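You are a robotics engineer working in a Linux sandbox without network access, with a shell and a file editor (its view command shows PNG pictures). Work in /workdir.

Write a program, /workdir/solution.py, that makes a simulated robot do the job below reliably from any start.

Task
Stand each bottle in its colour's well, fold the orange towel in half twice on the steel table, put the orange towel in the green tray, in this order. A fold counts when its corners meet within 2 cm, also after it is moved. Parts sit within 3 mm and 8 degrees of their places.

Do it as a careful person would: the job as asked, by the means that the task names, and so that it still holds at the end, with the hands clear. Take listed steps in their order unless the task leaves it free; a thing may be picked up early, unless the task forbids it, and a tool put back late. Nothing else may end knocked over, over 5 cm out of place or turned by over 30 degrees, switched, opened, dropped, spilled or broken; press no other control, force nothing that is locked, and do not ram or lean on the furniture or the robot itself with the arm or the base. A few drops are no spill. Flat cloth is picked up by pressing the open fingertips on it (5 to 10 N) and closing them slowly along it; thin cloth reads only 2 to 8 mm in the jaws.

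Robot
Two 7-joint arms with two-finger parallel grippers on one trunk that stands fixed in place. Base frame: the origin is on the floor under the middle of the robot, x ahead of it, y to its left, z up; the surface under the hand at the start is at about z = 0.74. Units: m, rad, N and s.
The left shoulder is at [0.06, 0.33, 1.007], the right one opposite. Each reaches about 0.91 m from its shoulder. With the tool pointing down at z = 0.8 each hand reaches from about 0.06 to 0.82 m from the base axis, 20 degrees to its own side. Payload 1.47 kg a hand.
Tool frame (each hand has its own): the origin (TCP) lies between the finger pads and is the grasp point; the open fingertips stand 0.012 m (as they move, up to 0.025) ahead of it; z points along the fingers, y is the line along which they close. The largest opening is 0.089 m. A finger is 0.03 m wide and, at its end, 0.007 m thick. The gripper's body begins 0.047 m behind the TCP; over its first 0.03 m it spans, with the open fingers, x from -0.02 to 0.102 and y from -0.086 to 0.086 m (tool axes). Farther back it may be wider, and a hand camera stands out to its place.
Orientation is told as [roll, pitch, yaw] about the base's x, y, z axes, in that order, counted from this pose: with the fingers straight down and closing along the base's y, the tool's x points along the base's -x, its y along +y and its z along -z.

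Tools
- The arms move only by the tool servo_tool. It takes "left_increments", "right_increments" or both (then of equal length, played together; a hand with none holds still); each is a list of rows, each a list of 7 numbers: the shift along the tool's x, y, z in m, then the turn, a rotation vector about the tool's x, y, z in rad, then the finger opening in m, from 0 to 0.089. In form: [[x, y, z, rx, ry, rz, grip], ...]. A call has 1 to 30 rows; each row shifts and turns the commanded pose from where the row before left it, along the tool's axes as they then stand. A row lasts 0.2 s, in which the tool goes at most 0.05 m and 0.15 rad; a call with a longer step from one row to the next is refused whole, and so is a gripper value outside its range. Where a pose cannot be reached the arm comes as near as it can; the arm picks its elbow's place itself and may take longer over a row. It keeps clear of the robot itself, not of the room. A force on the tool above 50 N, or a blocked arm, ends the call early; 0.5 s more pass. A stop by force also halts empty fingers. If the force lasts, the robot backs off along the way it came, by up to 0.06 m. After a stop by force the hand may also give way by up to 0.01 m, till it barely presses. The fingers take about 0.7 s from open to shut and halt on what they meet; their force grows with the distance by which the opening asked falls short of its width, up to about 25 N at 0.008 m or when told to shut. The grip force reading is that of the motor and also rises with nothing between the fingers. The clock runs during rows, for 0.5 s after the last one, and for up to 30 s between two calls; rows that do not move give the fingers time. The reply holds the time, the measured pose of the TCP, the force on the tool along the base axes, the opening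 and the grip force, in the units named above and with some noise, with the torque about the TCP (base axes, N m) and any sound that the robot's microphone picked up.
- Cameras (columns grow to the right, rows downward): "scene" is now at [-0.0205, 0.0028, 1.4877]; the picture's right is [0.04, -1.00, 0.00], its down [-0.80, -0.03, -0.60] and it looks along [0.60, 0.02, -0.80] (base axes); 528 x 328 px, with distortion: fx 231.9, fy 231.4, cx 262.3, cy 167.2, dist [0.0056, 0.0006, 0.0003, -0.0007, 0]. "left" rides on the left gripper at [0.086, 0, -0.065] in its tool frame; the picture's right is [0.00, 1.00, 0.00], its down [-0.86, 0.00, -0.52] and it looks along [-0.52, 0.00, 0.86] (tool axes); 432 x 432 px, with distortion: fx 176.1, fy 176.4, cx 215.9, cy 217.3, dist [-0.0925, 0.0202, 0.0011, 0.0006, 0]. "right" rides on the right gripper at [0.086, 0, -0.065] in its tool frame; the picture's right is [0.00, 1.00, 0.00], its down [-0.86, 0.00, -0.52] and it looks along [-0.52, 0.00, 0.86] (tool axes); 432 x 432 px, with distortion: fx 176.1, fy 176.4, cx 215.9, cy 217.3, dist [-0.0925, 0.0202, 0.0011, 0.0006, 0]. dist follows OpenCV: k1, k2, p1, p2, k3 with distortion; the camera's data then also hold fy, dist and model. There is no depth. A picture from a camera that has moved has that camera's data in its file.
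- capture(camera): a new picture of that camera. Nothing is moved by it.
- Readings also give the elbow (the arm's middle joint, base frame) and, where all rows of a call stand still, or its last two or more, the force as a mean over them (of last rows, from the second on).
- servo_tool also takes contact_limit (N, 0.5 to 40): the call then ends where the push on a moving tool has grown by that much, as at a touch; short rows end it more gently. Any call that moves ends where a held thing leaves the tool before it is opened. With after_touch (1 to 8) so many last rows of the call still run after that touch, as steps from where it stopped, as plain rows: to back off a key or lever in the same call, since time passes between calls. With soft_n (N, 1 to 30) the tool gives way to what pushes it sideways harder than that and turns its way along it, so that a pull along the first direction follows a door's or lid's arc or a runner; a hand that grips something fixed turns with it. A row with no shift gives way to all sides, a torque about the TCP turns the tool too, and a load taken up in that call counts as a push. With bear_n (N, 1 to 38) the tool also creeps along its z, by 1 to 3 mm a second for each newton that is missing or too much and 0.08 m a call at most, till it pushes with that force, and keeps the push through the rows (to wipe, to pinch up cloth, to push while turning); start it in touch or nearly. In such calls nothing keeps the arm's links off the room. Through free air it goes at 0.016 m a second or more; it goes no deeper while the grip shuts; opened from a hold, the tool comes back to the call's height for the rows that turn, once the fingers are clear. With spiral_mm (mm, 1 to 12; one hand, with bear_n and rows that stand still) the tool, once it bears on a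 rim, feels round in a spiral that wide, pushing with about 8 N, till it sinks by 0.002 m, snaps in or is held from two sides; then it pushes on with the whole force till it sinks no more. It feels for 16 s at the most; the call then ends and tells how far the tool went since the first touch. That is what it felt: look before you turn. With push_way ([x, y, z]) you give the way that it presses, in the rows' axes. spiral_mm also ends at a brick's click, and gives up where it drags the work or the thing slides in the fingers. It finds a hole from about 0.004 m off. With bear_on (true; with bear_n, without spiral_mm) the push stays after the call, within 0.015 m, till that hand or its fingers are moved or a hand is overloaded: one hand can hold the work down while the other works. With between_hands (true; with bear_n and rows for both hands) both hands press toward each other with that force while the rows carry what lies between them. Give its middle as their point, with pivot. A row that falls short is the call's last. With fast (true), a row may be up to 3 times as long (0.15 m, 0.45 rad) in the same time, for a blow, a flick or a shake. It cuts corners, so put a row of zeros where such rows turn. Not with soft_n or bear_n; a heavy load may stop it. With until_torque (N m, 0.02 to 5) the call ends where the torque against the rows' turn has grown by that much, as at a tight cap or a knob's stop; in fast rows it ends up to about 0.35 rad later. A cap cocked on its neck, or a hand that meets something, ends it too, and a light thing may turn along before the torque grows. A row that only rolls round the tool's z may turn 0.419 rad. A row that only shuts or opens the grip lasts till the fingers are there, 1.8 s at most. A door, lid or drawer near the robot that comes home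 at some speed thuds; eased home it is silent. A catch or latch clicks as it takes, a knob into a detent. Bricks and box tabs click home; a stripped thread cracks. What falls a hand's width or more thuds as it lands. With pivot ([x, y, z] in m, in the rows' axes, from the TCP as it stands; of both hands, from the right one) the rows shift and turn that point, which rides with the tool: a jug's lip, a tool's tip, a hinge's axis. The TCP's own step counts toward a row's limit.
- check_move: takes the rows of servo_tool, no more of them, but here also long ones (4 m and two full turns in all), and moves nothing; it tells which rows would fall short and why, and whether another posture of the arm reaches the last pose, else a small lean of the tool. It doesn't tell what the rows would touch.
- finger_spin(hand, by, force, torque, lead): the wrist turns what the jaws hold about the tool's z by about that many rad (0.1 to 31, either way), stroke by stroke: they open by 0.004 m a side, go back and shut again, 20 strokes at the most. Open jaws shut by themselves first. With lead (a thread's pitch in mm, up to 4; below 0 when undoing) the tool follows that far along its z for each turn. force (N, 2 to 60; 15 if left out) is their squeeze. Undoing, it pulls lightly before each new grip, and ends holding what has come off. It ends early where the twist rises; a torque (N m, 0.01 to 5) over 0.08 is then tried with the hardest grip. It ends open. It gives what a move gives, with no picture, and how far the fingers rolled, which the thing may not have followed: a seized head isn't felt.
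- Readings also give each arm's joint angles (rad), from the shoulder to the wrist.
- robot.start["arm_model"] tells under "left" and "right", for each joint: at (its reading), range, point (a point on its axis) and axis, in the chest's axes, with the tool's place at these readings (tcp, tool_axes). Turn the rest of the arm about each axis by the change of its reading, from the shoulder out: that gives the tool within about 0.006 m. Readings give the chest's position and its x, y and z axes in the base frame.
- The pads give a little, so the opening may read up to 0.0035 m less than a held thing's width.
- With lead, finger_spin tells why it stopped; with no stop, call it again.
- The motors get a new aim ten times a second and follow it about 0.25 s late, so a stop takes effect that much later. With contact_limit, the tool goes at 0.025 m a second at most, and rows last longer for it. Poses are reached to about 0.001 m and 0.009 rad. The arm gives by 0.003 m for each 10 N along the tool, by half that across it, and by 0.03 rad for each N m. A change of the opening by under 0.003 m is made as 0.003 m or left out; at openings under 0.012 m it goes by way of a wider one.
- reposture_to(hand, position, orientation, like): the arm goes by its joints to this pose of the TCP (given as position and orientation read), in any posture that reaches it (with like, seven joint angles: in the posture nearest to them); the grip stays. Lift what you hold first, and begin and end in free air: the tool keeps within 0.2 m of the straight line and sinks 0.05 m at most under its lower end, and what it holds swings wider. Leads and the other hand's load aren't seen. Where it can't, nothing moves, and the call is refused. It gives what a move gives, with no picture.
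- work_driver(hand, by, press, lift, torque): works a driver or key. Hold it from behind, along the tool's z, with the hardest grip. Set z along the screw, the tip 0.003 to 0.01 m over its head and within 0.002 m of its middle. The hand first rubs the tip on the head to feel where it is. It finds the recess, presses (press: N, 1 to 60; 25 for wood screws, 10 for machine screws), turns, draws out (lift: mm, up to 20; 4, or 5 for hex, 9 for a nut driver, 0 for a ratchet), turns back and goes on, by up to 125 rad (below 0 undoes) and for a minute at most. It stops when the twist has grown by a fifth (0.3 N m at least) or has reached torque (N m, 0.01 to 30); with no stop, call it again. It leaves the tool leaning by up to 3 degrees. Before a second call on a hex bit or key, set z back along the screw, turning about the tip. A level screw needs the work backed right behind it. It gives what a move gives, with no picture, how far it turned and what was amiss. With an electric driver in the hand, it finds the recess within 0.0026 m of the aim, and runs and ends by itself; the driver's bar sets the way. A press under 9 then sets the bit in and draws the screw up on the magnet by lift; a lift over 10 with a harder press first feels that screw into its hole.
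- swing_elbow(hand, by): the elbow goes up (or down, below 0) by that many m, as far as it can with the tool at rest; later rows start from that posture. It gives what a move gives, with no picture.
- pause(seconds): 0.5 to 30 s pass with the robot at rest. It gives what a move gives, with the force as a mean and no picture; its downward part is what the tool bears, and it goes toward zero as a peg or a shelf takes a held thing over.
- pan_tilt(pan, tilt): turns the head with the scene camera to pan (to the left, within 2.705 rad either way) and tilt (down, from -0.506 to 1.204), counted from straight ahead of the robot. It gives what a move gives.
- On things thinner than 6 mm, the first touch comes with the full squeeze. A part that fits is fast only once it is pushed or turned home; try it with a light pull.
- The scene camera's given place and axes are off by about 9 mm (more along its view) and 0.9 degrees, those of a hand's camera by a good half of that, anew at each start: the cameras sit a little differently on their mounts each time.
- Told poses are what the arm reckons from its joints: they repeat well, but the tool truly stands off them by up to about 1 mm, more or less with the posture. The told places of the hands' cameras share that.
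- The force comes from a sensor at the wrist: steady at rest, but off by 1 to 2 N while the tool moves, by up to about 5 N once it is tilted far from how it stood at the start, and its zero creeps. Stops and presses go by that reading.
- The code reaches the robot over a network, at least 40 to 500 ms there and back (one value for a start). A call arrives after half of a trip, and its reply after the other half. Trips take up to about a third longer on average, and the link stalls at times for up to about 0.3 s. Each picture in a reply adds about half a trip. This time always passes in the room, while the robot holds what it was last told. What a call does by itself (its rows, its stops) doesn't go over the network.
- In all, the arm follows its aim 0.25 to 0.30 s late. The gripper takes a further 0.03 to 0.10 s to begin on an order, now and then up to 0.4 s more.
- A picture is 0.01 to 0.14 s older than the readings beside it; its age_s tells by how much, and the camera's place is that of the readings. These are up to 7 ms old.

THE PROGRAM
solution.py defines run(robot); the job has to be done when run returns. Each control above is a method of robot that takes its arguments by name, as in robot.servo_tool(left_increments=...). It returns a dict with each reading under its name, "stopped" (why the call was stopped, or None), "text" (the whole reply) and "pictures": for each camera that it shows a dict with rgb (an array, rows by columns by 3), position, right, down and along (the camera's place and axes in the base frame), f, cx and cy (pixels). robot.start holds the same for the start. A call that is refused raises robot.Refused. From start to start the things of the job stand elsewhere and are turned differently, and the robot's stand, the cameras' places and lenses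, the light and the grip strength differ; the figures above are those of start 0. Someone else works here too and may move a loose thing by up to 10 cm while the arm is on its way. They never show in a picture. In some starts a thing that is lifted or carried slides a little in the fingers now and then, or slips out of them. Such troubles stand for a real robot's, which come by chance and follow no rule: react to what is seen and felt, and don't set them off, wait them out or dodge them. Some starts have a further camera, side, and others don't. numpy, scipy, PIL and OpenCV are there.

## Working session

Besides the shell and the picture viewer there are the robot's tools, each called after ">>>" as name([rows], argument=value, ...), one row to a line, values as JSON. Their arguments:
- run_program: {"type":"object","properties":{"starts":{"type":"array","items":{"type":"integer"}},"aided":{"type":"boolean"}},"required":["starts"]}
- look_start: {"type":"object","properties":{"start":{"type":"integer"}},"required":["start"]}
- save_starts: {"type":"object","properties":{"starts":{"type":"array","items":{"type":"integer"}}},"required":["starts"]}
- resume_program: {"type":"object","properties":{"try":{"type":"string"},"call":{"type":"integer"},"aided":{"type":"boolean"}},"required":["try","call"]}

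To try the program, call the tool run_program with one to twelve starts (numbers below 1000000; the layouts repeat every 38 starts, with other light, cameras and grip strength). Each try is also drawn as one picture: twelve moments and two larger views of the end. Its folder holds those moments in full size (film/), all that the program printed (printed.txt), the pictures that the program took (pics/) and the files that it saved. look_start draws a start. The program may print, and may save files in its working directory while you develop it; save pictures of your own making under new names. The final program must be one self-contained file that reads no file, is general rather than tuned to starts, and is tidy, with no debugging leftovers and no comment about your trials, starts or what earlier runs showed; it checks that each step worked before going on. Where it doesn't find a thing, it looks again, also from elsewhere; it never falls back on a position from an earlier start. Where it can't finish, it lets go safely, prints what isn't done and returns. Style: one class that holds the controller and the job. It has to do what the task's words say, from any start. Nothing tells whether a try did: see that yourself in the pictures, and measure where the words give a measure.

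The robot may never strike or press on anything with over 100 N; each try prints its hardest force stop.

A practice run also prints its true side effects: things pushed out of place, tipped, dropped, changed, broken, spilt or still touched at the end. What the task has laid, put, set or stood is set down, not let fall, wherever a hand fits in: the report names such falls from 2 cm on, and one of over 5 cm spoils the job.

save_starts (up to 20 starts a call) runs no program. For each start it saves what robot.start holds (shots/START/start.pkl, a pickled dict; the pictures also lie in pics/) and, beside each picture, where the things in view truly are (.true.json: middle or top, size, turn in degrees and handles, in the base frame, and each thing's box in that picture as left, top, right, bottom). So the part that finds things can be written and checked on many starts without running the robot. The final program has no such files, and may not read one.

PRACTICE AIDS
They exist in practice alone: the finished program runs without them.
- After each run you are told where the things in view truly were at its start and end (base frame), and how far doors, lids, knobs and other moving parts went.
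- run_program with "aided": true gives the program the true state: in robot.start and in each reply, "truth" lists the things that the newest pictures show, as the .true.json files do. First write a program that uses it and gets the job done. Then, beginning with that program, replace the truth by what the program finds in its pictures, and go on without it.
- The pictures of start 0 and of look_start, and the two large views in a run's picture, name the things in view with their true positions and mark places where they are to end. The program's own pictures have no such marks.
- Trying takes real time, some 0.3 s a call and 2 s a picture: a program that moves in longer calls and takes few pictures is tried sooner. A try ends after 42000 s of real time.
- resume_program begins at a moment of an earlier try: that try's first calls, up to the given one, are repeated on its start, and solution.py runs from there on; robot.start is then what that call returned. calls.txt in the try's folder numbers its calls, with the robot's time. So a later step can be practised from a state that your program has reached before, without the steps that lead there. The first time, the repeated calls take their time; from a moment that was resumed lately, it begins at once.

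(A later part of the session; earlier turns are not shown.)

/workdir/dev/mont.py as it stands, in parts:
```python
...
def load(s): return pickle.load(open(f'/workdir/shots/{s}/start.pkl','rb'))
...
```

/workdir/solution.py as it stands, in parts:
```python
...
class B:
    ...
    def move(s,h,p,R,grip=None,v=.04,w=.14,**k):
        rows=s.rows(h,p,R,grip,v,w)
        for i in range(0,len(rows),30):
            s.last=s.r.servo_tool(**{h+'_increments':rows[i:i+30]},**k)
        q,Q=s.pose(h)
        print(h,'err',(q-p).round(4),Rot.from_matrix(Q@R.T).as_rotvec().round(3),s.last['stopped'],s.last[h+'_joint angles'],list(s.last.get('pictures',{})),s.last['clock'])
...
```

>>> run_program(starts=[0], aided=true)

```text
start 0: the program ran to its end; ended at 23 s after 29 calls; force stops 0; side effects: none; picture: runs/004_start0/film.png
truly, at the start (base frame, m): red care bottle middle [0.562, 0.314, 0.784], turned 152.0 degrees; yellow care bottle middle [0.36, 0.324, 0.779], turned -174.0 degrees; blue care bottle middle [0.494, 0.585, 0.774], turned 47.0 degrees; green care bottle middle [0.548, 0.466, 0.787], turned -67.0 degrees; white care bottle middle [0.452, 0.463, 0.777], turned -168.0 degrees; purple care bottle middle [0.593, 0.402, 0.782], turned -5.0 degrees; pink care bottle middle [0.647, 0.359, 0.772], turned -6.0 degrees; orange towel middle [0.467, 0.053, 0.741], its own corners [[0.318, -0.161, 0.741], [0.599, -0.164, 0.741], [0.609, 0.258, 0.741], [0.329, 0.261, 0.741]], 100% lying open; steel table top [0.69, 0.05, 0.74], turned -90.0 degrees; tray top [0.585, -0.375, 0.744], turned -84.0 degrees; leaflet middle [0.871, -0.07, 0.873], turned -85.0 degrees; green tray middle [0.585, -0.375, 0.755], turned -84.0 degrees
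truly, at the end (base frame, m): red care bottle middle [0.562, 0.314, 0.784], turned 152.0 degrees; yellow care bottle middle [0.36, 0.324, 0.779], turned -174.0 degrees; blue care bottle middle [0.494, 0.585, 0.774], turned 47.0 degrees; green care bottle middle [0.548, 0.466, 0.787], turned -67.0 degrees; white care bottle middle [0.452, 0.463, 0.777], turned -168.0 degrees; purple care bottle middle [0.593, 0.402, 0.782], turned -5.0 degrees; pink care bottle middle [0.647, 0.359, 0.772], turned -6.0 degrees; orange towel middle [0.467, 0.053, 0.741], its own corners [[0.318, -0.161, 0.741], [0.599, -0.164, 0.741], [0.609, 0.258, 0.741], [0.329, 0.261, 0.741]], 100% lying open; steel table top [0.69, 0.05, 0.74], turned -90.0 degrees; tray top [0.585, -0.375, 0.744], turned -84.0 degrees; leaflet middle [0.871, -0.07, 0.873], turned -85.0 degrees; green tray middle [0.585, -0.375, 0.755], turned -84.0 degrees
003  0.   ] None [-1.031, -0.293, 0.84, 2.55, 0.295, 0.808, 2.723] [] 20.0
left err [-0.0009  0.0005 -0.0009] [-0.002 -0.003  0.003] None [-1.009, -0.456, 0.74, 2.417, 0.344, 1.094, 2.66] [] 21.1
left err [0.0006 0.0002 0.001 ] [-0.005 -0.003 -0.005] None [-1.007, -0.45, 0.738, 2.409, 0.34, 1.1, 2.655] [] 22.6
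{'stopped': None, 'text': 'left hand would fall short: row 1 (row 1: joint 7 at its end (1 is at the shoulder); short by 0.227 m and 0.0 rad; no clear posture reaches the last pose from here)', 'left hand would fall short': 'row 1 (row 1: joint 7 at its end (1 is at the shoulder); short by 0.227 m and 0.0 rad; no clear posture reaches the last pose from here)', 'truth': [{'name': 'red care bottle', 'centre': [0.562, 0.314, 0.784], 'size': [0.032, 0.032, 0.089], 'yaw': 152.0, 'tilt': 0, 'foot_top_z': [0.74, 0.829]}, {'name': 'yellow care bottle', 'centre': [0.36, 0.324, 0.779], 'size': [0.027, 0.027, 0.079], 'yaw': -174.0, 'tilt': 0, 'foot_top_z': [0.74, 0.819]}, {'name': 'blue care bottle', 'centre': [0.494, 0.585, 0.774], 'size': [0.04, 0.04, 0.069], 'yaw': 47.0, 'tilt': 0, 'foot_top_z': [0.74, 0.809]}, {'name': 'green care bottle', 'centre': [0.548, 0.466, 0.787], 'size': [0.022, 0.022, 0.094], 'yaw': -67.0, 'tilt': 0, 'foot_top_z': [0.74, 0.834]}, {'name': 'white care bottle', 'centre': [0.452, 0.463, 0.777], 'size': [0.035, 0.035, 0.074], 'yaw': -168.0, 'tilt': 0, 'foot_top_z': [0.74, 0.814]}, {'name': 'purple care bottle', 'centre': [0.593, 0.402, 0.782], 'size': [0.025, 0.025, 0.084], 'yaw': -5.0, 'tilt': 0, 'foot_top_z': [0.74, 0.824]}, {'name': 'pink care bottle', 'centre': [0.647, 0.359, 0.772], 'size': [0.03, 0.03, 0.064], 'yaw': -6.0, 'tilt': 0, 'foot_top_z': [0.74, 0.804]}, {'name': 'orange towel', 'centre': [0.467, 0.053, 0.741], 'corners': [[0.318, -0.161, 0.741], [0.599, -0.164, 0.741], [0.609, 0.258, 0.741], [0.329, 0.261, 0.741]], 'top_z': 0.742, 'own_corners': [[0.318, -0.161, 0.741], [0.599, -0.164, 0.741], [0.609, 0.258, 0.741], [0.329, 0.261, 0.741]], 'lies_open': 1.0}, {'name': 'steel table', 'top': [0.69, 0.05, 0.74], 'size': [1.24, 0.7], 'yaw': -90.0},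 {'name': 'tray', 'top': [0.585, -0.375, 0.744], 'size': [0.214, 0.274], 'yaw': -84.0}, {'name': 'leaflet', 'centre': [0.871, -0.07, 0.873], 'size': [0.42, 0.193, 0.265], 'yaw': -85.0, 'tilt': 0, 'foot_top_z': [0.74, 1.005]}, {'name': 'green tray', 'centre': [0.585, -0.375, 0.755], 'size': [0.22, 0.28, 0.03], 'yaw': -84.0, 'tilt': 0, 'foot_top_z': [0.74, 0.77]}], 'pictures': {}}
```

```bash
cd /workdir && ls -R runs/004_start0 | head -60; cut -c1-600 runs/004_start0/printed.txt; cat runs/004_start0/calls.txt; python3 - <<'E'
import pickle,numpy as np,cv2
S=pickle.load(open('runs/004_start0/shots.pkl','rb'))
ims=[cv2.resize(d['pictures'][c]['rgb'][:,:,::-1],(648,648),interpolation=cv2.INTER_CUBIC) for c,d in S if c!='scene']
print(len(ims))
cv2.imwrite('dev/a.png',np.vstack([np.hstack(ims[1:4]),np.hstack(ims[4:7])]))
cv2.imwrite('dev/b.png',np.vstack([np.hstack(ims[7:10]),np.hstack(ims[10:13])]))
E
```

```text
runs/004_start0:
calls.txt
film
film.png
pics
printed.txt
shots.pkl
solution.py

runs/004_start0/film:
00_0s.png
01_0s.png
02_7s.png
03_7s.png
04_13s.png
05_13s.png
06_16s.png
07_16s.png
08_23s.png
09_23s.png
10_23s.png
11_23s.png

runs/004_start0/pics:
000_left.json
000_left.png
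000_right.json
000_right.png
000_scene.json
000_scene.png
001_right.json
001_right.png
003_right.json
003_right.png
005_right.json
005_right.png
007_right.json
007_right.png
010_right.json
010_right.png
014_right.json
014_right.png
016_right.json
016_right.png
018_right.json
018_right.png
020_right.json
020_right.png
021_scene.json
021_scene.png
024_left.json
024_left.png
026_left.json
026_left.png
028_left.json
028_left.png
031_left.json
031_left.png
['Refused', 'start']
[{'name': 'red care bottle', 'centre': [0.562, 0.314, 0.784], 'size': [0.032, 0.032, 0.089], 'yaw': 152.0, 'tilt': 0, 'foot_top_z': [0.74, 0.829]}, {'name': 'yellow care bottle', 'centre': [0.36, 0.324, 0.779], 'size': [0.027, 0.027, 0.079], 'yaw': -174.0, 'tilt': 0, 'foot_top_z': [0.74, 0.819]}, {'name': 'blue care bottle', 'centre': [0.494, 0.585, 0.774], 'size': [0.04, 0.04, 0.069], 'yaw': 47.0, 'tilt': 0, 'foot_top_z': [0.74, 0.809]}, {'name': 'green care bottle', 'centre': [0.548, 0.466, 0.787], 'size': [0.022, 0.022, 0.094], 'yaw': -67.0, 'tilt': 0, 'foot_top_z': [0.74, 0.834]}, {'name':
dict_keys(['stopped', 'text', 'taken', 'truth', 'pictures']) taken
right err [-0.0002 -0.0001  0.0005] [-0.002 -0.001  0.001] None [0.393, -0.143, 0.215, 2.253, -0.421, 0.653, -2.243] [] 1.7
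clock: 1.7
left_position: [0.3713, 0.3452, 1.0756]
left_orientation: [-0.002, 0.0, 0.002]
left_ft_force: [-0.1, 0.0, 0.2]
left_moment: [0.0, -0.01, 0.01]
left_width: 0.0888
left_gripper_force: 0.1
left_joint angles: [-0.899, -0.723, 0.572, 2.227, 0.368, 1.555, 2.69]
left_elbow: [-0.018, 0.1871, 1.256]
right_position: [0.4998, -0.0701, 1.0005]
right_orientation: [-0.002, -0.501, 0.002]
right_ft_force: [0.2, 0.1, -0.2]
right_moment: [-0.08, 0.03, -0.01]
right_width: 0.0888
right_gripper_force: 0.1
right_joint angles: [0.393, -0.143, 0.215, 2.253, -0.421, 0.653, -2.243]
right_elbow: [0.0641, -0.3159, 1.3042]
right joints allow a turn about the tool's z of: [5.411, -0.873]
chest position: [-0.0, 0.0001, 1.007]
chest axes: [[1.0, 0.0, 0.0], [0.0, 1.0, 0.0], [0.0, 0.0, 1.0]]
head pan, tilt: [0.035, 0.929]
right err [0.0006 0.0004 0.    ] [ 0.003 -0.001 -0.001] None [0.326, 0.253, 0.161, 1.941, -0.508, 0.553, -2.285] [] 3.2
right err [-0.0012  0.0002 -0.0013] [ 0.     0.    -0.003] None [0.339, 0.742, 0.286, 1.318, -0.213, 1.112, -2.491] [] 4.9
right err [0.0005 0.0007 0.0004] [ 0.    -0.002  0.005] None [0.161, 0.635, 0.283, 1.613, -0.209, 0.922, -2.628] [] 7.0
right err [ 0.0012 -0.0005 -0.0001] [ 0.002  0.005 -0.   ] None [0.113, 0.272, 0.363, 1.766, -0.103, 1.126, -2.634] [] 9.3
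right err [-0.0012  0.001   0.    ] [-0.005  0.001 -0.38 ] None [-0.443, 1.616, 2.11, 1.66, -1.569, 2.117, -3.056] [] 12.6
right err [-0.0002 -0.0002 -0.0003] [-0.005 -0.003 -1.98 ] None [-0.445, 1.616, 2.11, 1.658, -1.571, 2.117, -3.06] [] 14.3
right err [-0.0702 -0.0501  0.0497] [-0.549 -0.343 -1.962] None [-0.445, 1.616, 2.11, 1.658, -1.571, 2.117, -3.06] [] 15.2
right err [-0.0713 -0.0501  0.1197] [-0.547 -0.342 -1.962] None [-0.457, 1.6, 2.094, 1.663, -1.552, 2.098, -3.058] [] 16.1
right err [ 0.0488  0.0999 -0.0502] [-0.549 -0.343 -1.962] None [-0.456, 1.6, 2.094, 1.663, -1.552, 2.1, -3.058] [] 17.2
left err [ 0.0003 -0.0011  0.0003] [-0.003  0.005  0.   ] None [-1.052, -0.328, 0.813, 2.316, 0.271, 1.075, 2.744] [] 18.6
left err [0.0005 0.0009 0.0001] [ 0.007 -0.003  0.   ] None [-1.031, -0.293, 0.84, 2.55, 0.295, 0.808, 2.723] [] 20.0
left err [-0.0009  0.0005 -0.0009] [-0.002 -0.003  0.003] None [-1.009, -0.456, 0.74, 2.417, 0.344, 1.094, 2.66] [] 21.1
left err [0.0006 0.0002 0.001 ] [-0.005 -0.003 -0.005] None [-1.007, -0.45, 0.738, 2.409, 0.34, 1.1, 2.655] [] 22.6
{'stopped': None, 'text': 'left hand would fall short: row 1 (row 1: joint 7 at its end (1 is at the shoulder); short by 0.227 m and 0.0 rad; no clear posture reaches the last pose from here)', 'left hand would fall short': 'row 1 (row 1: joint 7 at its end (1 is at the shoulder); short by 0.227 m and 0.0 rad; no clear posture reaches the last pose from here)', 'truth': [{'name': 'red care bottle', 'centre': [0.562, 0.314, 0.784], 'size': [0.032, 0.032, 0.089], 'yaw': 152.0, 'tilt': 0, 'foot_top_z': [0.74, 0.829]}, {'name': 'yellow care bottle', 'centre': [0.36, 0.324, 0.779], 'size': [0.027, 
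1 0.1 s capture
2 1.7 s servo_tool
3 1.8 s capture
4 3.2 s servo_tool
5 3.3 s capture
6 4.9 s servo_tool
7 5.0 s capture
8 7.0 s servo_tool
9 7.1 s capture
10 9.3 s servo_tool
11 12.6 s servo_tool
12 12.6 s capture
13 14.3 s servo_tool
14 14.3 s capture
15 15.2 s servo_tool
16 15.3 s capture
17 16.1 s servo_tool
18 16.2 s capture
19 16.3 s capture
20 17.2 s servo_tool
21 18.6 s servo_tool
22 18.7 s capture
23 20.0 s servo_tool
24 20.0 s capture
25 21.1 s servo_tool
26 21.2 s capture
27 22.6 s servo_tool
28 22.6 s capture
29 22.8 s check_move
13
```

View /workdir/dev/a.png

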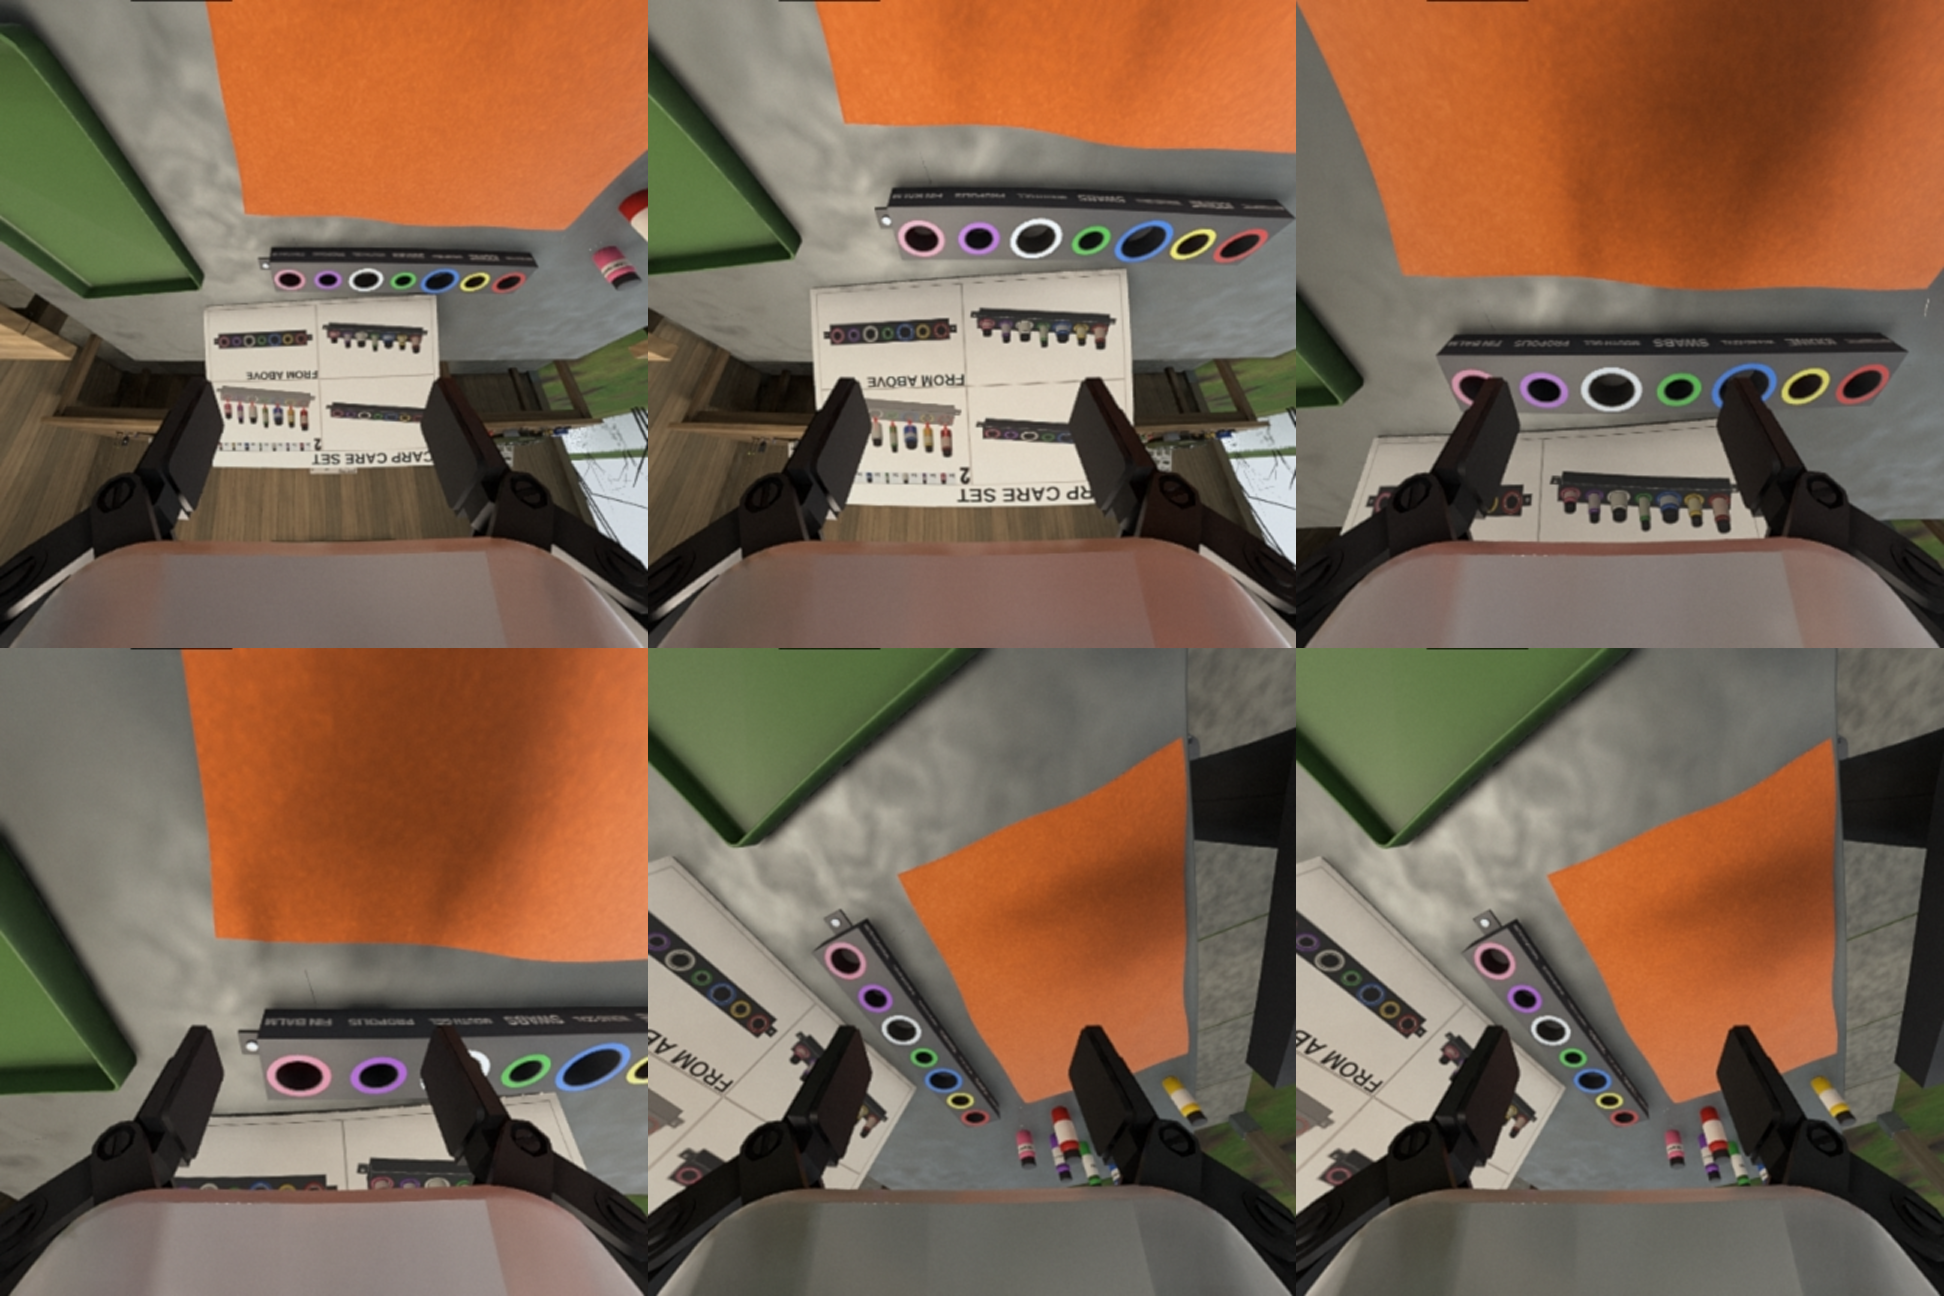

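View /workdir/dev/b.png

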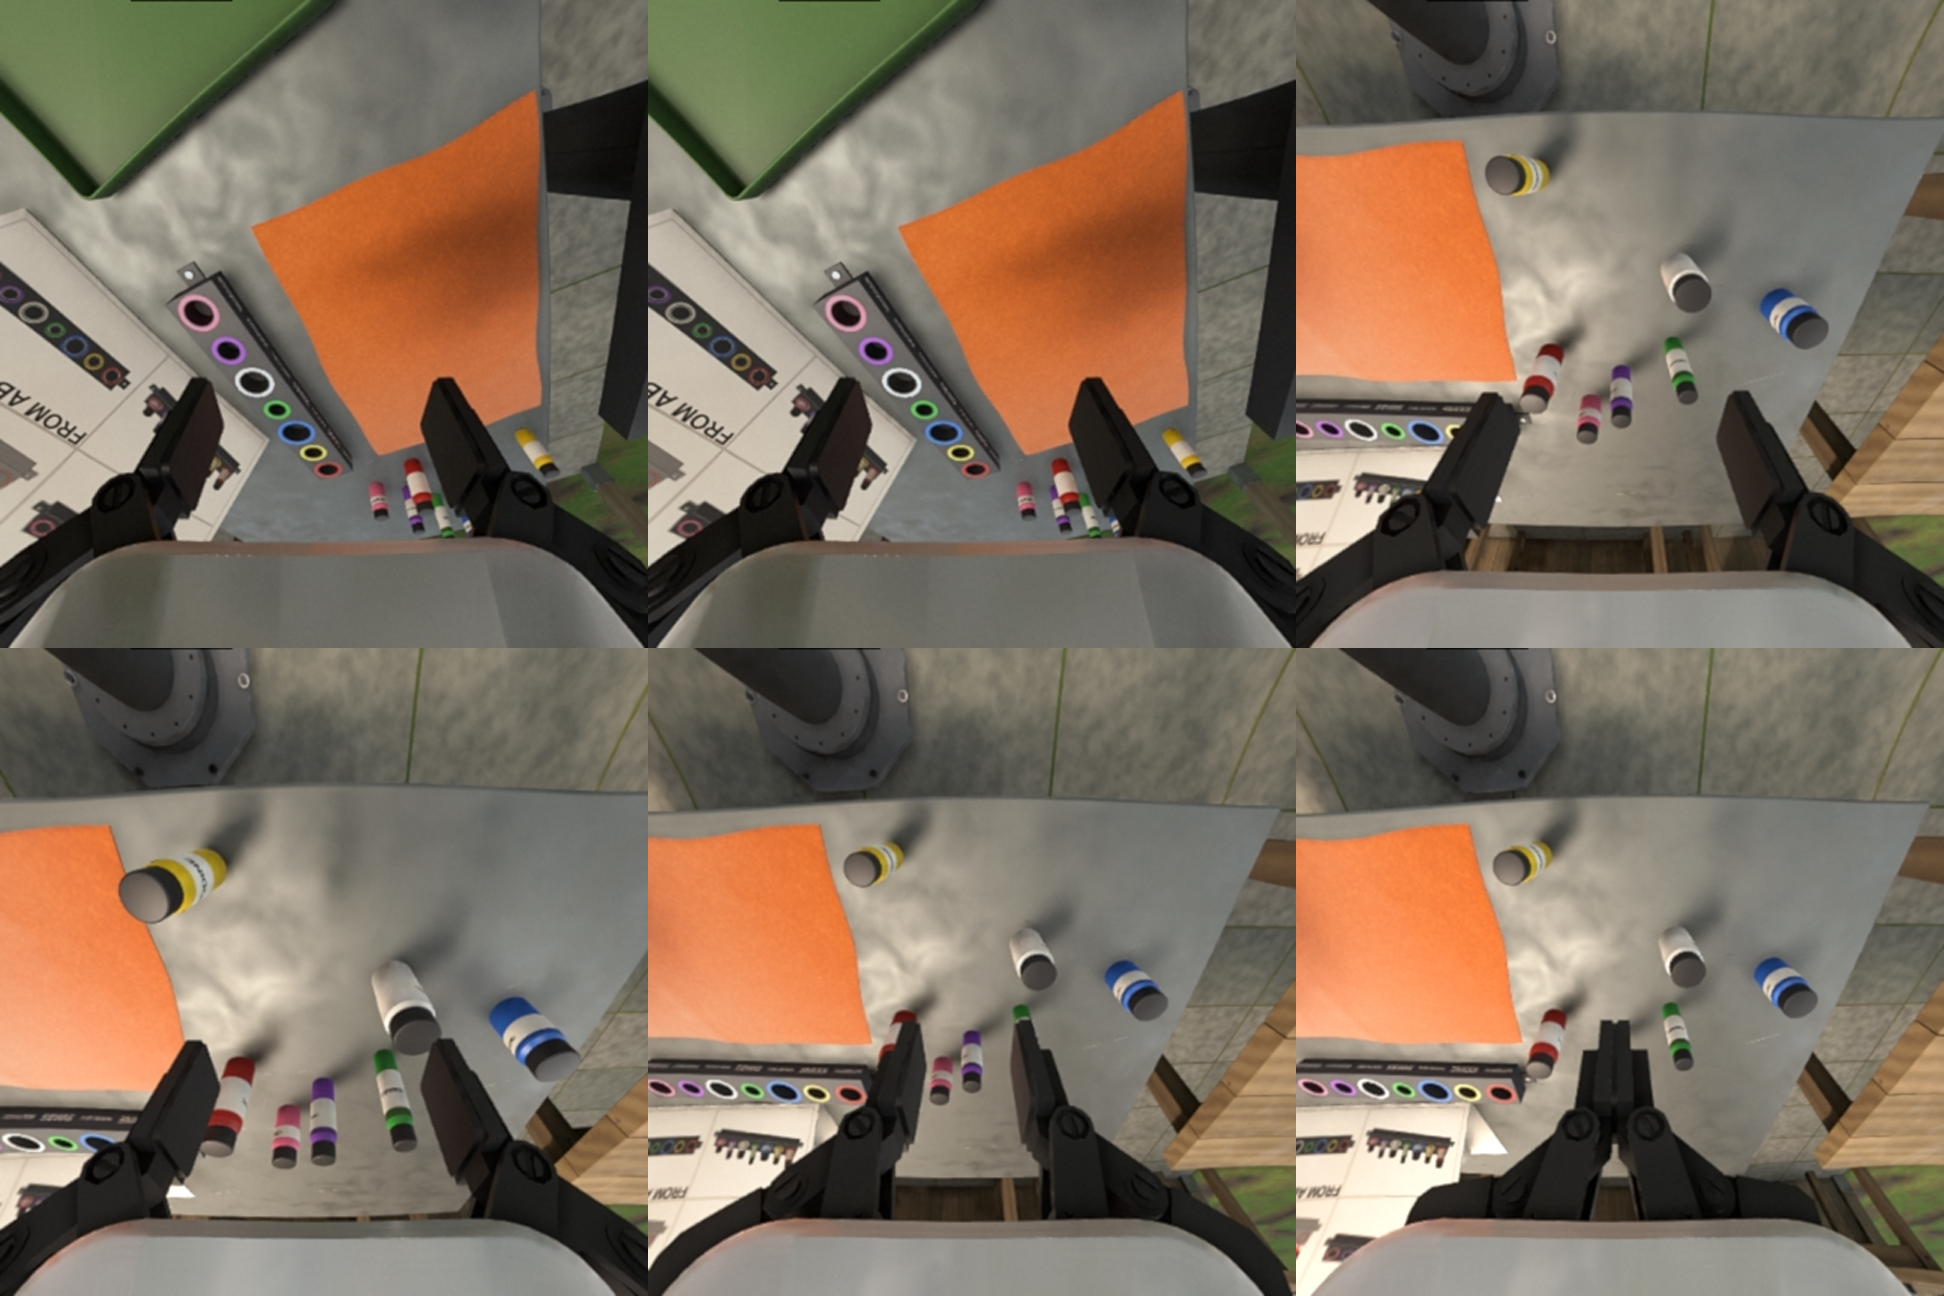

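View /workdir/runs/004_start0/film.png

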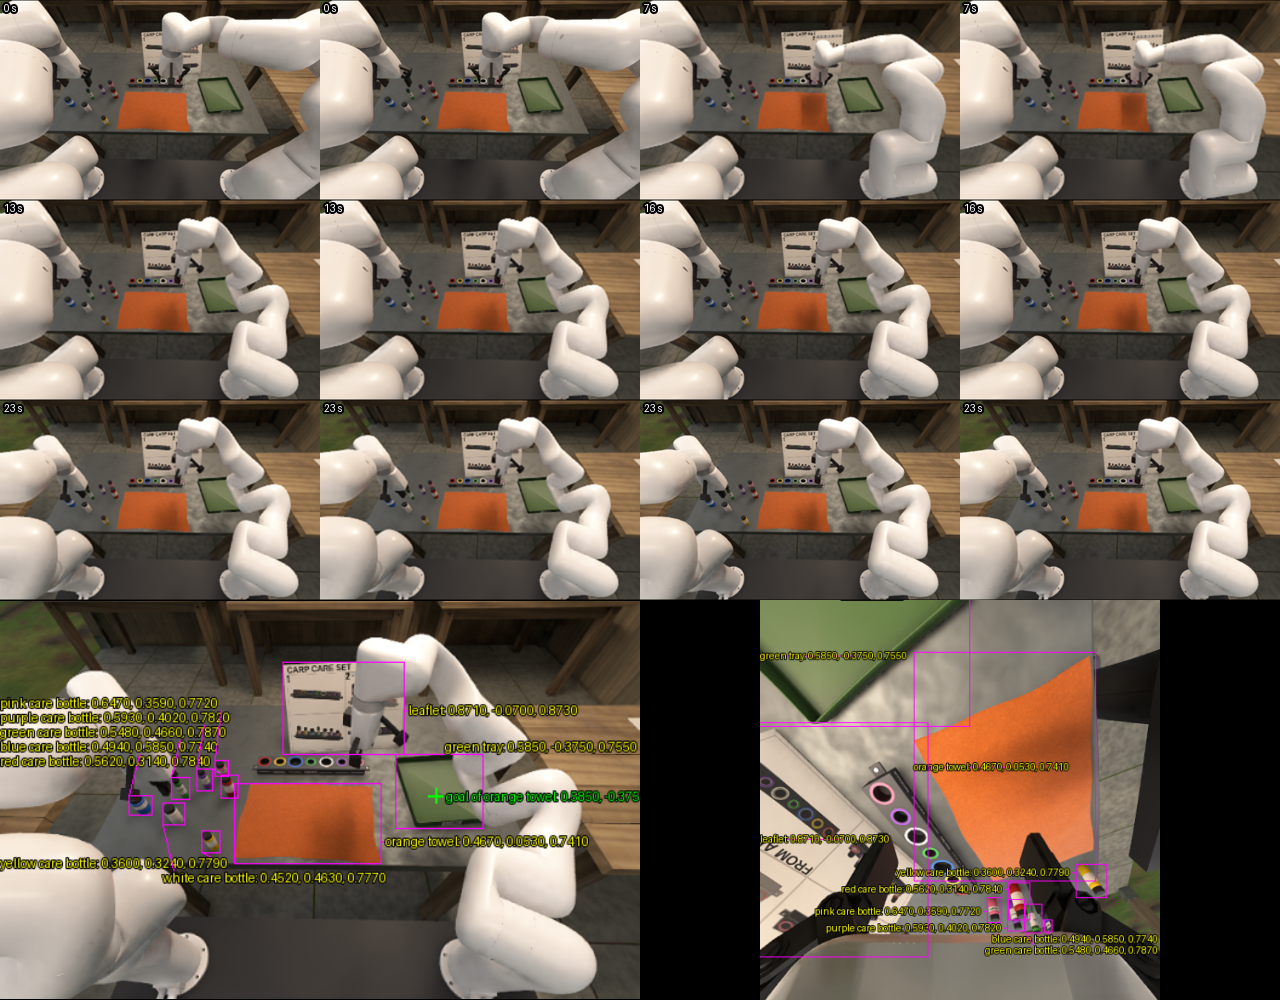

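```bash
cd /workdir && cat > dev/kin.py <<'E'
import numpy as np,pickle
from scipy.spatial.transform import Rotation as Rot
def load(s): return pickle.load(open(f'/workdir/shots/{s}/start.pkl','rb'))
def fk(m,q,full=False):
    R=np.eye(3);t=np.zeros(3);P=[];A=[]
    for p,a,d in zip(np.array(m['point']),np.array(m['axis']),np.array(q)-m['at']):
        P.append(R@p+t);A.append(R@a)
        Q=Rot.from_rotvec(a/np.linalg.norm(a)*d).as_matrix()
        t=t+R@(p-Q@p);R=R@Q
    return R@m['tcp']+t,R@np.array(m['tool_axes']).T,np.array(P),np.array(A)
if __name__=='__main__':
    np.set_printoptions(precision=4,suppress=True,linewidth=150)
    for s in [0,3,9]:
      for h in ['left','right']:
        m=load(s)['arm_model'][h]
        p,R,P,A=fk(m,np.zeros(7)); print(s,h,p,'\n',R,'\n',np.hstack([P,A]))
    for s in range(38): print(s,load(s)['left_joint angles'],load(s)['right_joint angles'])
E
python3 dev/kin.py
```

```text
0 left [-0.0409  0.33    0.8823] 
 [[-1.      0.0001  0.    ]
 [-0.0001 -1.     -0.    ]
 [ 0.     -0.      1.    ]] 
 [[ 0.06    0.33    0.      0.      0.     -1.    ]
 [ 0.06    0.33    0.      0.      1.0001  0.    ]
 [ 0.06    0.3301  0.293  -0.      0.     -1.    ]
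 [ 0.1125  0.33    0.293  -0.0001  1.      0.    ]
 [ 0.035   0.33    0.6355  0.0001  0.0001 -1.    ]
 [ 0.035   0.33    0.6355 -0.      1.      0.0001]
 [-0.0409  0.33    0.7325 -0.      0.     -1.    ]]
0 right [-0.041  -0.33    0.8823] 
 [[-1.      0.0001  0.0001]
 [-0.0001 -1.      0.    ]
 [ 0.0001  0.      1.    ]] 
 [[ 0.06   -0.33    0.      0.      0.      1.    ]
 [ 0.06   -0.33    0.     -0.      1.      0.    ]
 [ 0.06   -0.33    0.293  -0.     -0.      1.    ]
 [ 0.1125 -0.33    0.293  -0.0001  1.     -0.    ]
 [ 0.035  -0.33    0.6355  0.     -0.      1.    ]
 [ 0.035  -0.33    0.6355 -0.      1.     -0.    ]
 [-0.041  -0.33    0.7325  0.0001  0.      1.    ]]
3 left [-0.041   0.33    0.8822] 
 [[-1.     -0.0001 -0.0001]
 [ 0.0001 -1.     -0.0001]
 [-0.0001 -0.0001  1.    ]] 
 [[ 0.06    0.33    0.      0.      0.     -1.    ]
 [ 0.06    0.33    0.     -0.0001  0.9999  0.    ]
 [ 0.06    0.33    0.293   0.     -0.     -1.    ]
 [ 0.1125  0.33    0.293  -0.      1.      0.    ]
 [ 0.035   0.33    0.6354  0.      0.0001 -1.    ]
 [ 0.035   0.33    0.6354  0.      1.0001  0.    ]
 [-0.041   0.33    0.7324  0.0001  0.0001 -1.    ]]
3 right [-0.0411 -0.33    0.8821] 
 [[-1. -0.  0.]
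 [ 0. -1. -0.]
 [ 0. -0.  1.]] 
 [[ 0.06   -0.33    0.      0.      0.      1.    ]
 [ 0.06   -0.33    0.      0.      1.      0.    ]
 [ 0.06   -0.33    0.293  -0.0001  0.      1.    ]
 [ 0.1125 -0.33    0.293  -0.0001  1.      0.    ]
 [ 0.035  -0.33    0.6354 -0.     -0.0001  1.0001]
 [ 0.035  -0.33    0.6354 -0.      1.      0.0001]
 [-0.0411 -0.33    0.7323  0.     -0.      1.    ]]
9 left [-0.041   0.33    0.8823] 
 [[-1.     -0.0001  0.    ]
 [ 0.0001 -1.      0.0001]
 [ 0.      0.0001  1.    ]] 
 [[ 0.06    0.33    0.      0.      0.     -1.    ]
 [ 0.06    0.33    0.     -0.0001  1.      0.    ]
 [ 0.06    0.33    0.293  -0.     -0.     -1.    ]
 [ 0.1125  0.33    0.293  -0.0001  1.     -0.    ]
 [ 0.035   0.33    0.6355  0.     -0.     -1.    ]
 [ 0.035   0.33    0.6355  0.      1.     -0.0001]
 [-0.0409  0.33    0.7325 -0.     -0.0001 -1.    ]]
9 right [-0.041  -0.3301  0.8823] 
 [[-1.      0.0001 -0.    ]
 [-0.0001 -1.     -0.    ]
 [-0.     -0.      1.    ]] 
 [[ 0.06   -0.33    0.      0.      0.      1.    ]
 [ 0.06   -0.33    0.      0.0001  1.      0.    ]
 [ 0.06   -0.33    0.293  -0.     -0.      1.    ]
 [ 0.1125 -0.33    0.293   0.      1.      0.    ]
 [ 0.035  -0.33    0.6355 -0.     -0.      0.9999]
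 [ 0.035  -0.33    0.6355  0.      1.      0.0001]
 [-0.041  -0.33    0.7325 -0.     -0.      1.    ]]
0 [-0.899, -0.723, 0.572, 2.227, 0.368, 1.555, 2.688] [0.433, 0.075, 0.209, 1.838, -0.017, 1.232, -2.496]
1 [1.497, -0.548, -1.075, 2.079, -0.489, 1.372, -2.546] [1.054, -0.403, -0.382, 2.072, -0.148, 1.449, -2.423]
2 [-0.574, -0.34, 0.41, 2.187, 0.14, 1.271, 2.916] [0.497, 0.106, 0.176, 1.679, -0.021, 1.358, -2.466]
3 [1.096, -0.738, -0.602, 2.161, -0.393, 1.621, -2.538] [0.871, -0.314, -0.213, 1.998, -0.066, 1.45, -2.466]
4 [1.021, -0.684, -0.564, 2.154, -0.344, 1.59, -2.583] [0.562, -0.108, -0.049, 2.019, -0.005, 1.23, -2.627]
5 [0.764, -0.305, -0.124, 2.014, -0.038, 1.431, -2.491] [1.415, -0.527, -0.813, 2.049, -0.377, 1.48, -2.429]
6 [1.323, -0.41, -0.939, 2.105, -0.34, 1.302, -2.623] [0.976, -0.176, -0.452, 1.957, -0.079, 1.346, -2.595]
7 [0.651, -0.41, -0.286, 2.213, -0.115, 1.325, -2.726] [0.646, -0.119, -0.133, 1.993, -0.016, 1.265, -2.621]
8 [0.918, -0.454, -0.473, 2.054, -0.202, 1.497, -2.642] [0.555, -0.105, -0.051, 2.098, -0.007, 1.147, -2.635]
9 [-0.78, -0.257, -0.054, 2.182, -0.014, 1.216, 2.314] [0.923, -0.168, -0.424, 2.121, -0.075, 1.175, -2.609]
10 [1.33, -0.693, -0.768, 2.185, -0.461, 1.504, -2.416] [0.506, -0.002, 0.07, 1.97, 0.0, 1.173, -2.566]
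11 [1.108, -0.532, -0.616, 2.107, -0.298, 1.485, -2.555] [0.819, -0.159, -0.307, 1.97, -0.049, 1.323, -2.615]
12 [1.281, -0.342, -0.866, 2.063, -0.269, 1.316, -2.628] [1.454, -0.316, -0.892, 2.096, -0.257, 1.258, -2.471]
13 [0.696, -0.197, -0.229, 2.114, -0.047, 1.22, -2.653] [-1.096, 0.586, 1.597, 1.833, -0.602, 1.368, -2.498]
14 [-0.496, -0.274, -0.326, 2.175, -0.093, 1.229, 2.36] [0.789, -0.258, -0.124, 2.049, -0.031, 1.349, -2.464]
15 [0.929, -0.349, -0.723, 2.124, -0.237, 1.29, -2.836] [0.923, -0.168, -0.407, 1.979, -0.068, 1.318, -2.601]
16 [1.485, -0.644, -0.822, 2.028, -0.456, 1.583, -2.375] [0.136, 0.115, 0.393, 1.833, -0.047, 1.203, -2.597]
17 [1.463, -0.695, -0.812, 2.079, -0.485, 1.581, -2.372] [0.45, -0.072, 0.091, 1.894, 0.002, 1.319, -2.601]
18 [-0.792, -0.257, -0.052, 2.183, -0.014, 1.213, 2.302] [1.71, -0.515, -1.173, 2.117, -0.494, 1.278, -2.396]
19 [0.635, -0.412, -0.264, 2.065, -0.105, 1.475, -2.74] [1.025, -0.435, -0.365, 2.07, -0.152, 1.485, -2.438]
20 [1.491, -0.581, -0.857, 2.061, -0.429, 1.496, -2.382] [0.538, -0.094, -0.014, 1.948, -0.002, 1.288, -2.618]
21 [1.236, -0.796, -0.667, 2.145, -0.459, 1.662, -2.456] [0.506, 0.105, 0.162, 1.744, -0.017, 1.299, -2.468]
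22 [0.614, -0.496, -0.29, 2.22, -0.138, 1.4, -2.759] [1.456, -0.311, -0.86, 1.969, -0.239, 1.384, -2.477]
23 [-0.986, -0.262, 0.124, 1.948, 0.033, 1.454, 2.271] [0.696, -0.131, -0.185, 1.953, -0.024, 1.318, -2.621]
24 [1.096, -0.737, -0.604, 2.157, -0.391, 1.621, -2.538] [0.695, -0.129, -0.185, 1.984, -0.019, 1.286, -2.62]
25 [1.278, -0.559, -1.075, 2.192, -0.51, 1.278, -2.707] [0.86, -0.295, -0.197, 2.037, -0.059, 1.393, -2.463]
26 [-1.086, -0.372, 0.834, 1.99, 0.276, 1.41, 2.81] [0.318, 0.047, 0.206, 1.641, -0.01, 1.454, -2.618]
27 [1.511, -0.777, -0.803, 2.054, -0.532, 1.67, -2.328] [0.579, -0.11, -0.077, 2.08, -0.009, 1.169, -2.634]
28 [-0.503, -0.286, -0.358, 2.04, -0.101, 1.372, 2.316] [0.82, -0.148, -0.312, 2.056, -0.047, 1.227, -2.616]
29 [-0.522, -0.286, -0.403, 1.944, -0.112, 1.464, 2.244] [0.403, -0.023, 0.072, 1.859, 0.002, 1.304, -2.667]
30 [-0.977, -0.262, -0.019, 2.149, -0.005, 1.255, 2.149] [0.476, -0.019, 0.094, 1.925, 0.002, 1.236, -2.571]
31 [1.398, -0.892, -0.749, 2.178, -0.562, 1.681, -2.34] [0.661, -0.19, 0.024, 1.951, 0.003, 1.377, -2.456]
32 [-0.497, 0.131, -0.248, 1.679, 0.031, 1.337, 2.391] [1.414, -0.522, -0.799, 2.005, -0.367, 1.52, -2.436]
33 [-0.949, -0.267, 0.136, 2.124, 0.038, 1.283, 2.311] [1.454, -0.293, -0.873, 2.021, -0.23, 1.318, -2.48]
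34 [1.23, -0.578, -0.918, 2.126, -0.454, 1.412, -2.66] [1.44, -0.414, -0.88, 2.129, -0.326, 1.3, -2.443]
35 [-1.279, -0.51, 0.859, 1.951, 0.379, 1.539, 2.641] [0.656, -0.134, 0.061, 1.906, 0.009, 1.37, -2.426]
36 [-0.59, -0.279, -0.281, 2.009, -0.075, 1.4, 2.295] [0.082, 0.072, 0.384, 1.911, -0.03, 1.166, -2.665]
37 [1.503, -0.798, -0.794, 2.065, -0.539, 1.682, -2.323] [1.445, -0.393, -0.888, 2.138, -0.316, 1.274, -2.447]
```

```bash
cd /workdir && cat > dev/base1.py <<'E'
import numpy as np, pickle, time, cv2
from scipy.spatial.transform import Rotation as Rot
np.set_printoptions(precision=4,suppress=True,linewidth=160)
R0=np.diag([-1.,1.,-1.])
def rpy(o): return Rot.from_euler('xyz',o).as_matrix()@R0
def to_rpy(R): return [float(a) for a in Rot.from_matrix(R@R0).as_euler('xyz')]
def rz(a): return Rot.from_euler('z',a).as_matrix()
def tool(head,lean=0.,roll=0.):
    c,s=np.cos(lean),np.sin(lean)
    return rz(head)@Rot.from_euler('x',roll).as_matrix()@np.array([[c,0,s],[0,-1,0],[s,0,-c]])
CH=np.array([0,0,1.007])
def fk(m,q):
    R=np.eye(3);t=np.zeros(3);P=[];A=[]
    for p,a,d in zip(np.array(m['point']),np.array(m['axis']),np.array(q)-m['at']):
        P.append(R@p+t);A.append(R@a)
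        Q=cv2.Rodrigues(a/np.linalg.norm(a)*d)[0]
        t=t+R@(p-Q@p);R=R@Q
    return R@m['tcp']+t+CH,R@np.array(m['tool_axes']).T,np.array(P)+CH,np.array(A)
def ik(m,h,p,R):
    sg=1 if h=='right' else -1
    sh=np.array(m['point'][0]); az=np.arctan2(p[1]-sh[1],p[0]-sh[0])
    hd=np.arctan2(R[1,0],R[0,0]); d=(hd-az+np.pi)%(2*np.pi)-np.pi
    q0=np.array([sg*az,.2,0,1.9,0,1.0,-sg*d]); q=q0.copy()
    lo,hi=np.array(m['range']).T
    for i in range(80):
        t,Q,P,A=fk(m,q)
        e=np.r_[p-t,.3*cv2.Rodrigues(R@Q.T)[0].ravel()]
        J=np.vstack([np.cross(A,t-P).T,.3*A.T])
        J=np.vstack([J,[0,0,.05,0,0,0,0]]); e=np.r_[e,-.05*q[2]]
        dq=np.linalg.solve(J.T@J+1e-4*np.eye(7),J.T@e)
        q=np.clip(q+dq*min(1,.4/max(1e-9,abs(dq).max())),lo+.05,hi-.05)
        if abs(e).max()<1e-4: break
    return q,np.linalg.norm(e[:6])
class B:
    def __init__(s,robot):
        s.r=robot; s.last=robot.start; s.grip={h:min(.089,robot.start[h+'_width']) for h in('left','right')}; s.shots=[]
        s.m=robot.start.get('arm_model')
    def pose(s,h): return np.array(s.last[h+'_position']),rpy(s.last[h+'_orientation'])
    def rep(s,tag,hs):
        for h in hs:
            L=s.last
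            print('%-10s'%tag,L['clock'],h,L[h+'_position'],'F',L[h+'_ft_force'],'w',L[h+'_width'],L[h+'_gripper_force'],'q',L[h+'_joint angles'],L['stopped'])
    def repost(s,h,p,R):
        q,e=ik(s.m[h],h,np.array(p,float),R)
        try: s.last=s.r.reposture_to(hand=h,position=[float(a) for a in p],orientation=to_rpy(R),like=[float(a) for a in q])
        except s.r.Refused as x: print('refused',x)
        print('ik',q,e); s.rep('repost',[h])
    def path(s,tag,wp,v=.04,w=.14,still=0,**k):
        """wp: {hand:[(p,R,grip),...]}"""
        rows={h:[] for h in wp}; cur={h:s.pose(h) for h in wp}
        for j in range(len(next(iter(wp.values())))):
            n=1;seg={}
            for h in wp:
                p,R,g=wp[h][j]; p=np.array(p,float); p0,Ra=cur[h]
                rv=Rot.from_matrix(Ra.T@R).as_rotvec(); seg[h]=(p0,Ra,p,rv,s.grip[h],s.grip[h] if g is None else g)
                n=max(n,int(np.ceil(max(np.linalg.norm(p-p0)/v,np.linalg.norm(rv)/w))))
                cur[h]=(p,R)
            for h,(p0,Ra,p,rv,g0,g) in seg.items():
                for i in range(n):
                    Ri=Ra@Rot.from_rotvec(rv*i/n).as_matrix()
                    rows[h].append([*map(float,Ri.T@(p-p0)/n),*map(float,rv/n),float(g)])
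                s.grip[h]=g
        for h in wp: rows[h]+=[[0]*6+[float(s.grip[h])]]*still
        N=len(next(iter(rows.values())))
        for i in range(0,N,30):
            s.last=s.r.servo_tool(**{h+'_increments':r[i:i+30] for h,r in rows.items()},**k)
            if s.last['stopped']: break
        s.rep(tag,wp)
    def move(s,h,p,R=None,grip=None,tag='move',**k):
        s.path(tag,{h:[(p,s.pose(h)[1] if R is None else R,grip)]},**k)
    def fingers(s,hs,g,n=1,**k):
        rows={h+'_increments':[[0]*6+[float(s.grip[h]+(g-s.grip[h])*(i+1)/n)] for i in range(n)]+[[0]*6+[float(g)]]*2 for h in hs}
        s.last=s.r.servo_tool(**rows,**k)
        for h in hs: s.grip[h]=g
        s.rep('fingers',hs)
    def snap(s,*cs):
        for c in cs:
            d=s.r.capture(camera=c); s.shots.append((c,d['pictures'][c],{k:v for k,v in s.last.items() if k not in('pictures','text')},d.get('truth')))
        return d
    def towel(s,tag=''):
        d=s.r.pause(seconds=.5)
        for t in d['truth']:
            if 'towel' in t['name']:
                print('TOWEL',tag,t['own_corners'],t['centre'],t['top_z'],t['lies_open']); return np.array(t['own_corners'])
    def save(s): pickle.dump(s.shots,open('shots.pkl','wb'))
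E
cat > dev/show.py <<'E'
import pickle,numpy as np,cv2,sys,glob
run=sorted(glob.glob(f'/workdir/runs/{int(sys.argv[1]):03d}_*'))[0]
sel=sys.argv[2] if len(sys.argv)>2 else ':'
cols=int(sys.argv[3]) if len(sys.argv)>3 else 4
fs=[f for f in sorted(glob.glob(run+'/pics/*.png'),key=lambda f:(int(f.split('/')[-1].split('_')[0]),f)) if not f.split('/')[-1].startswith('000')]
if ':' in sel: fs=fs[slice(*[int(a) if a else None for a in sel.split(':')])]
else: fs=[f for f in fs if int(f.split('/')[-1].split('_')[0]) in map(int,sel.split(','))]
W=1728//cols; ims=[]
for f in fs:
    im=cv2.imread(f)
    if im.shape[0]!=im.shape[1]: im=im[20:260,150:390]
    im=cv2.resize(im,(W,W),interpolation=cv2.INTER_CUBIC)
    cv2.putText(im,f.split('/')[-1][:-4],(5,W-8),0,0.6,(255,0,0),2); ims.append(im)
while len(ims)%cols: ims.append(np.zeros_like(ims[0]))
cv2.imwrite('/workdir/dev/a.png',np.vstack([np.hstack(ims[i:i+cols]) for i in range(0,len(ims),cols)]))
print(len(fs))
E
cat dev/base1.py > solution.py; cat >> solution.py <<'E'
def run(robot):
    b=B(robot)
    C=b.towel(); c=C.mean(0)
    b.repost('right',[.45,-.25,1.0],tool(0))
    b.repost('left',[.45,.3,1.0],tool(0))
    # observer
    b.move('left',[c[0],c[1]+.27,.9],tool(np.pi/2-.0,-.6))
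    b.snap('left')
    R=tool(0)
    b.move('right',[c[0],c[1],.80],R,grip=.06)
    b.snap('right')
    b.move('right',[c[0],c[1],.745],R,contact_limit=5,tag='touch'); print(b.last['text'])
    b.snap('left','right')
    b.fingers(['right'],0,n=12,bear_n=7); print(b.last['text'])
    b.snap('left','right'); b.towel()
    for z in (.80,.88,1.02):
        b.move('right',[c[0],c[1],z],R,v=.015); b.snap('left','right'); b.towel()
    b.snap('scene')
    b.move('right',[c[0],c[1]-.2,.775],R,v=.015); b.snap('left','scene'); b.towel()
    b.fingers(['right'],.04,n=4)
    b.move('right',[c[0],c[1]-.2,.95],R); b.snap('left','right','scene'); b.towel()
    b.save()
E
```

```text
(no output)
```

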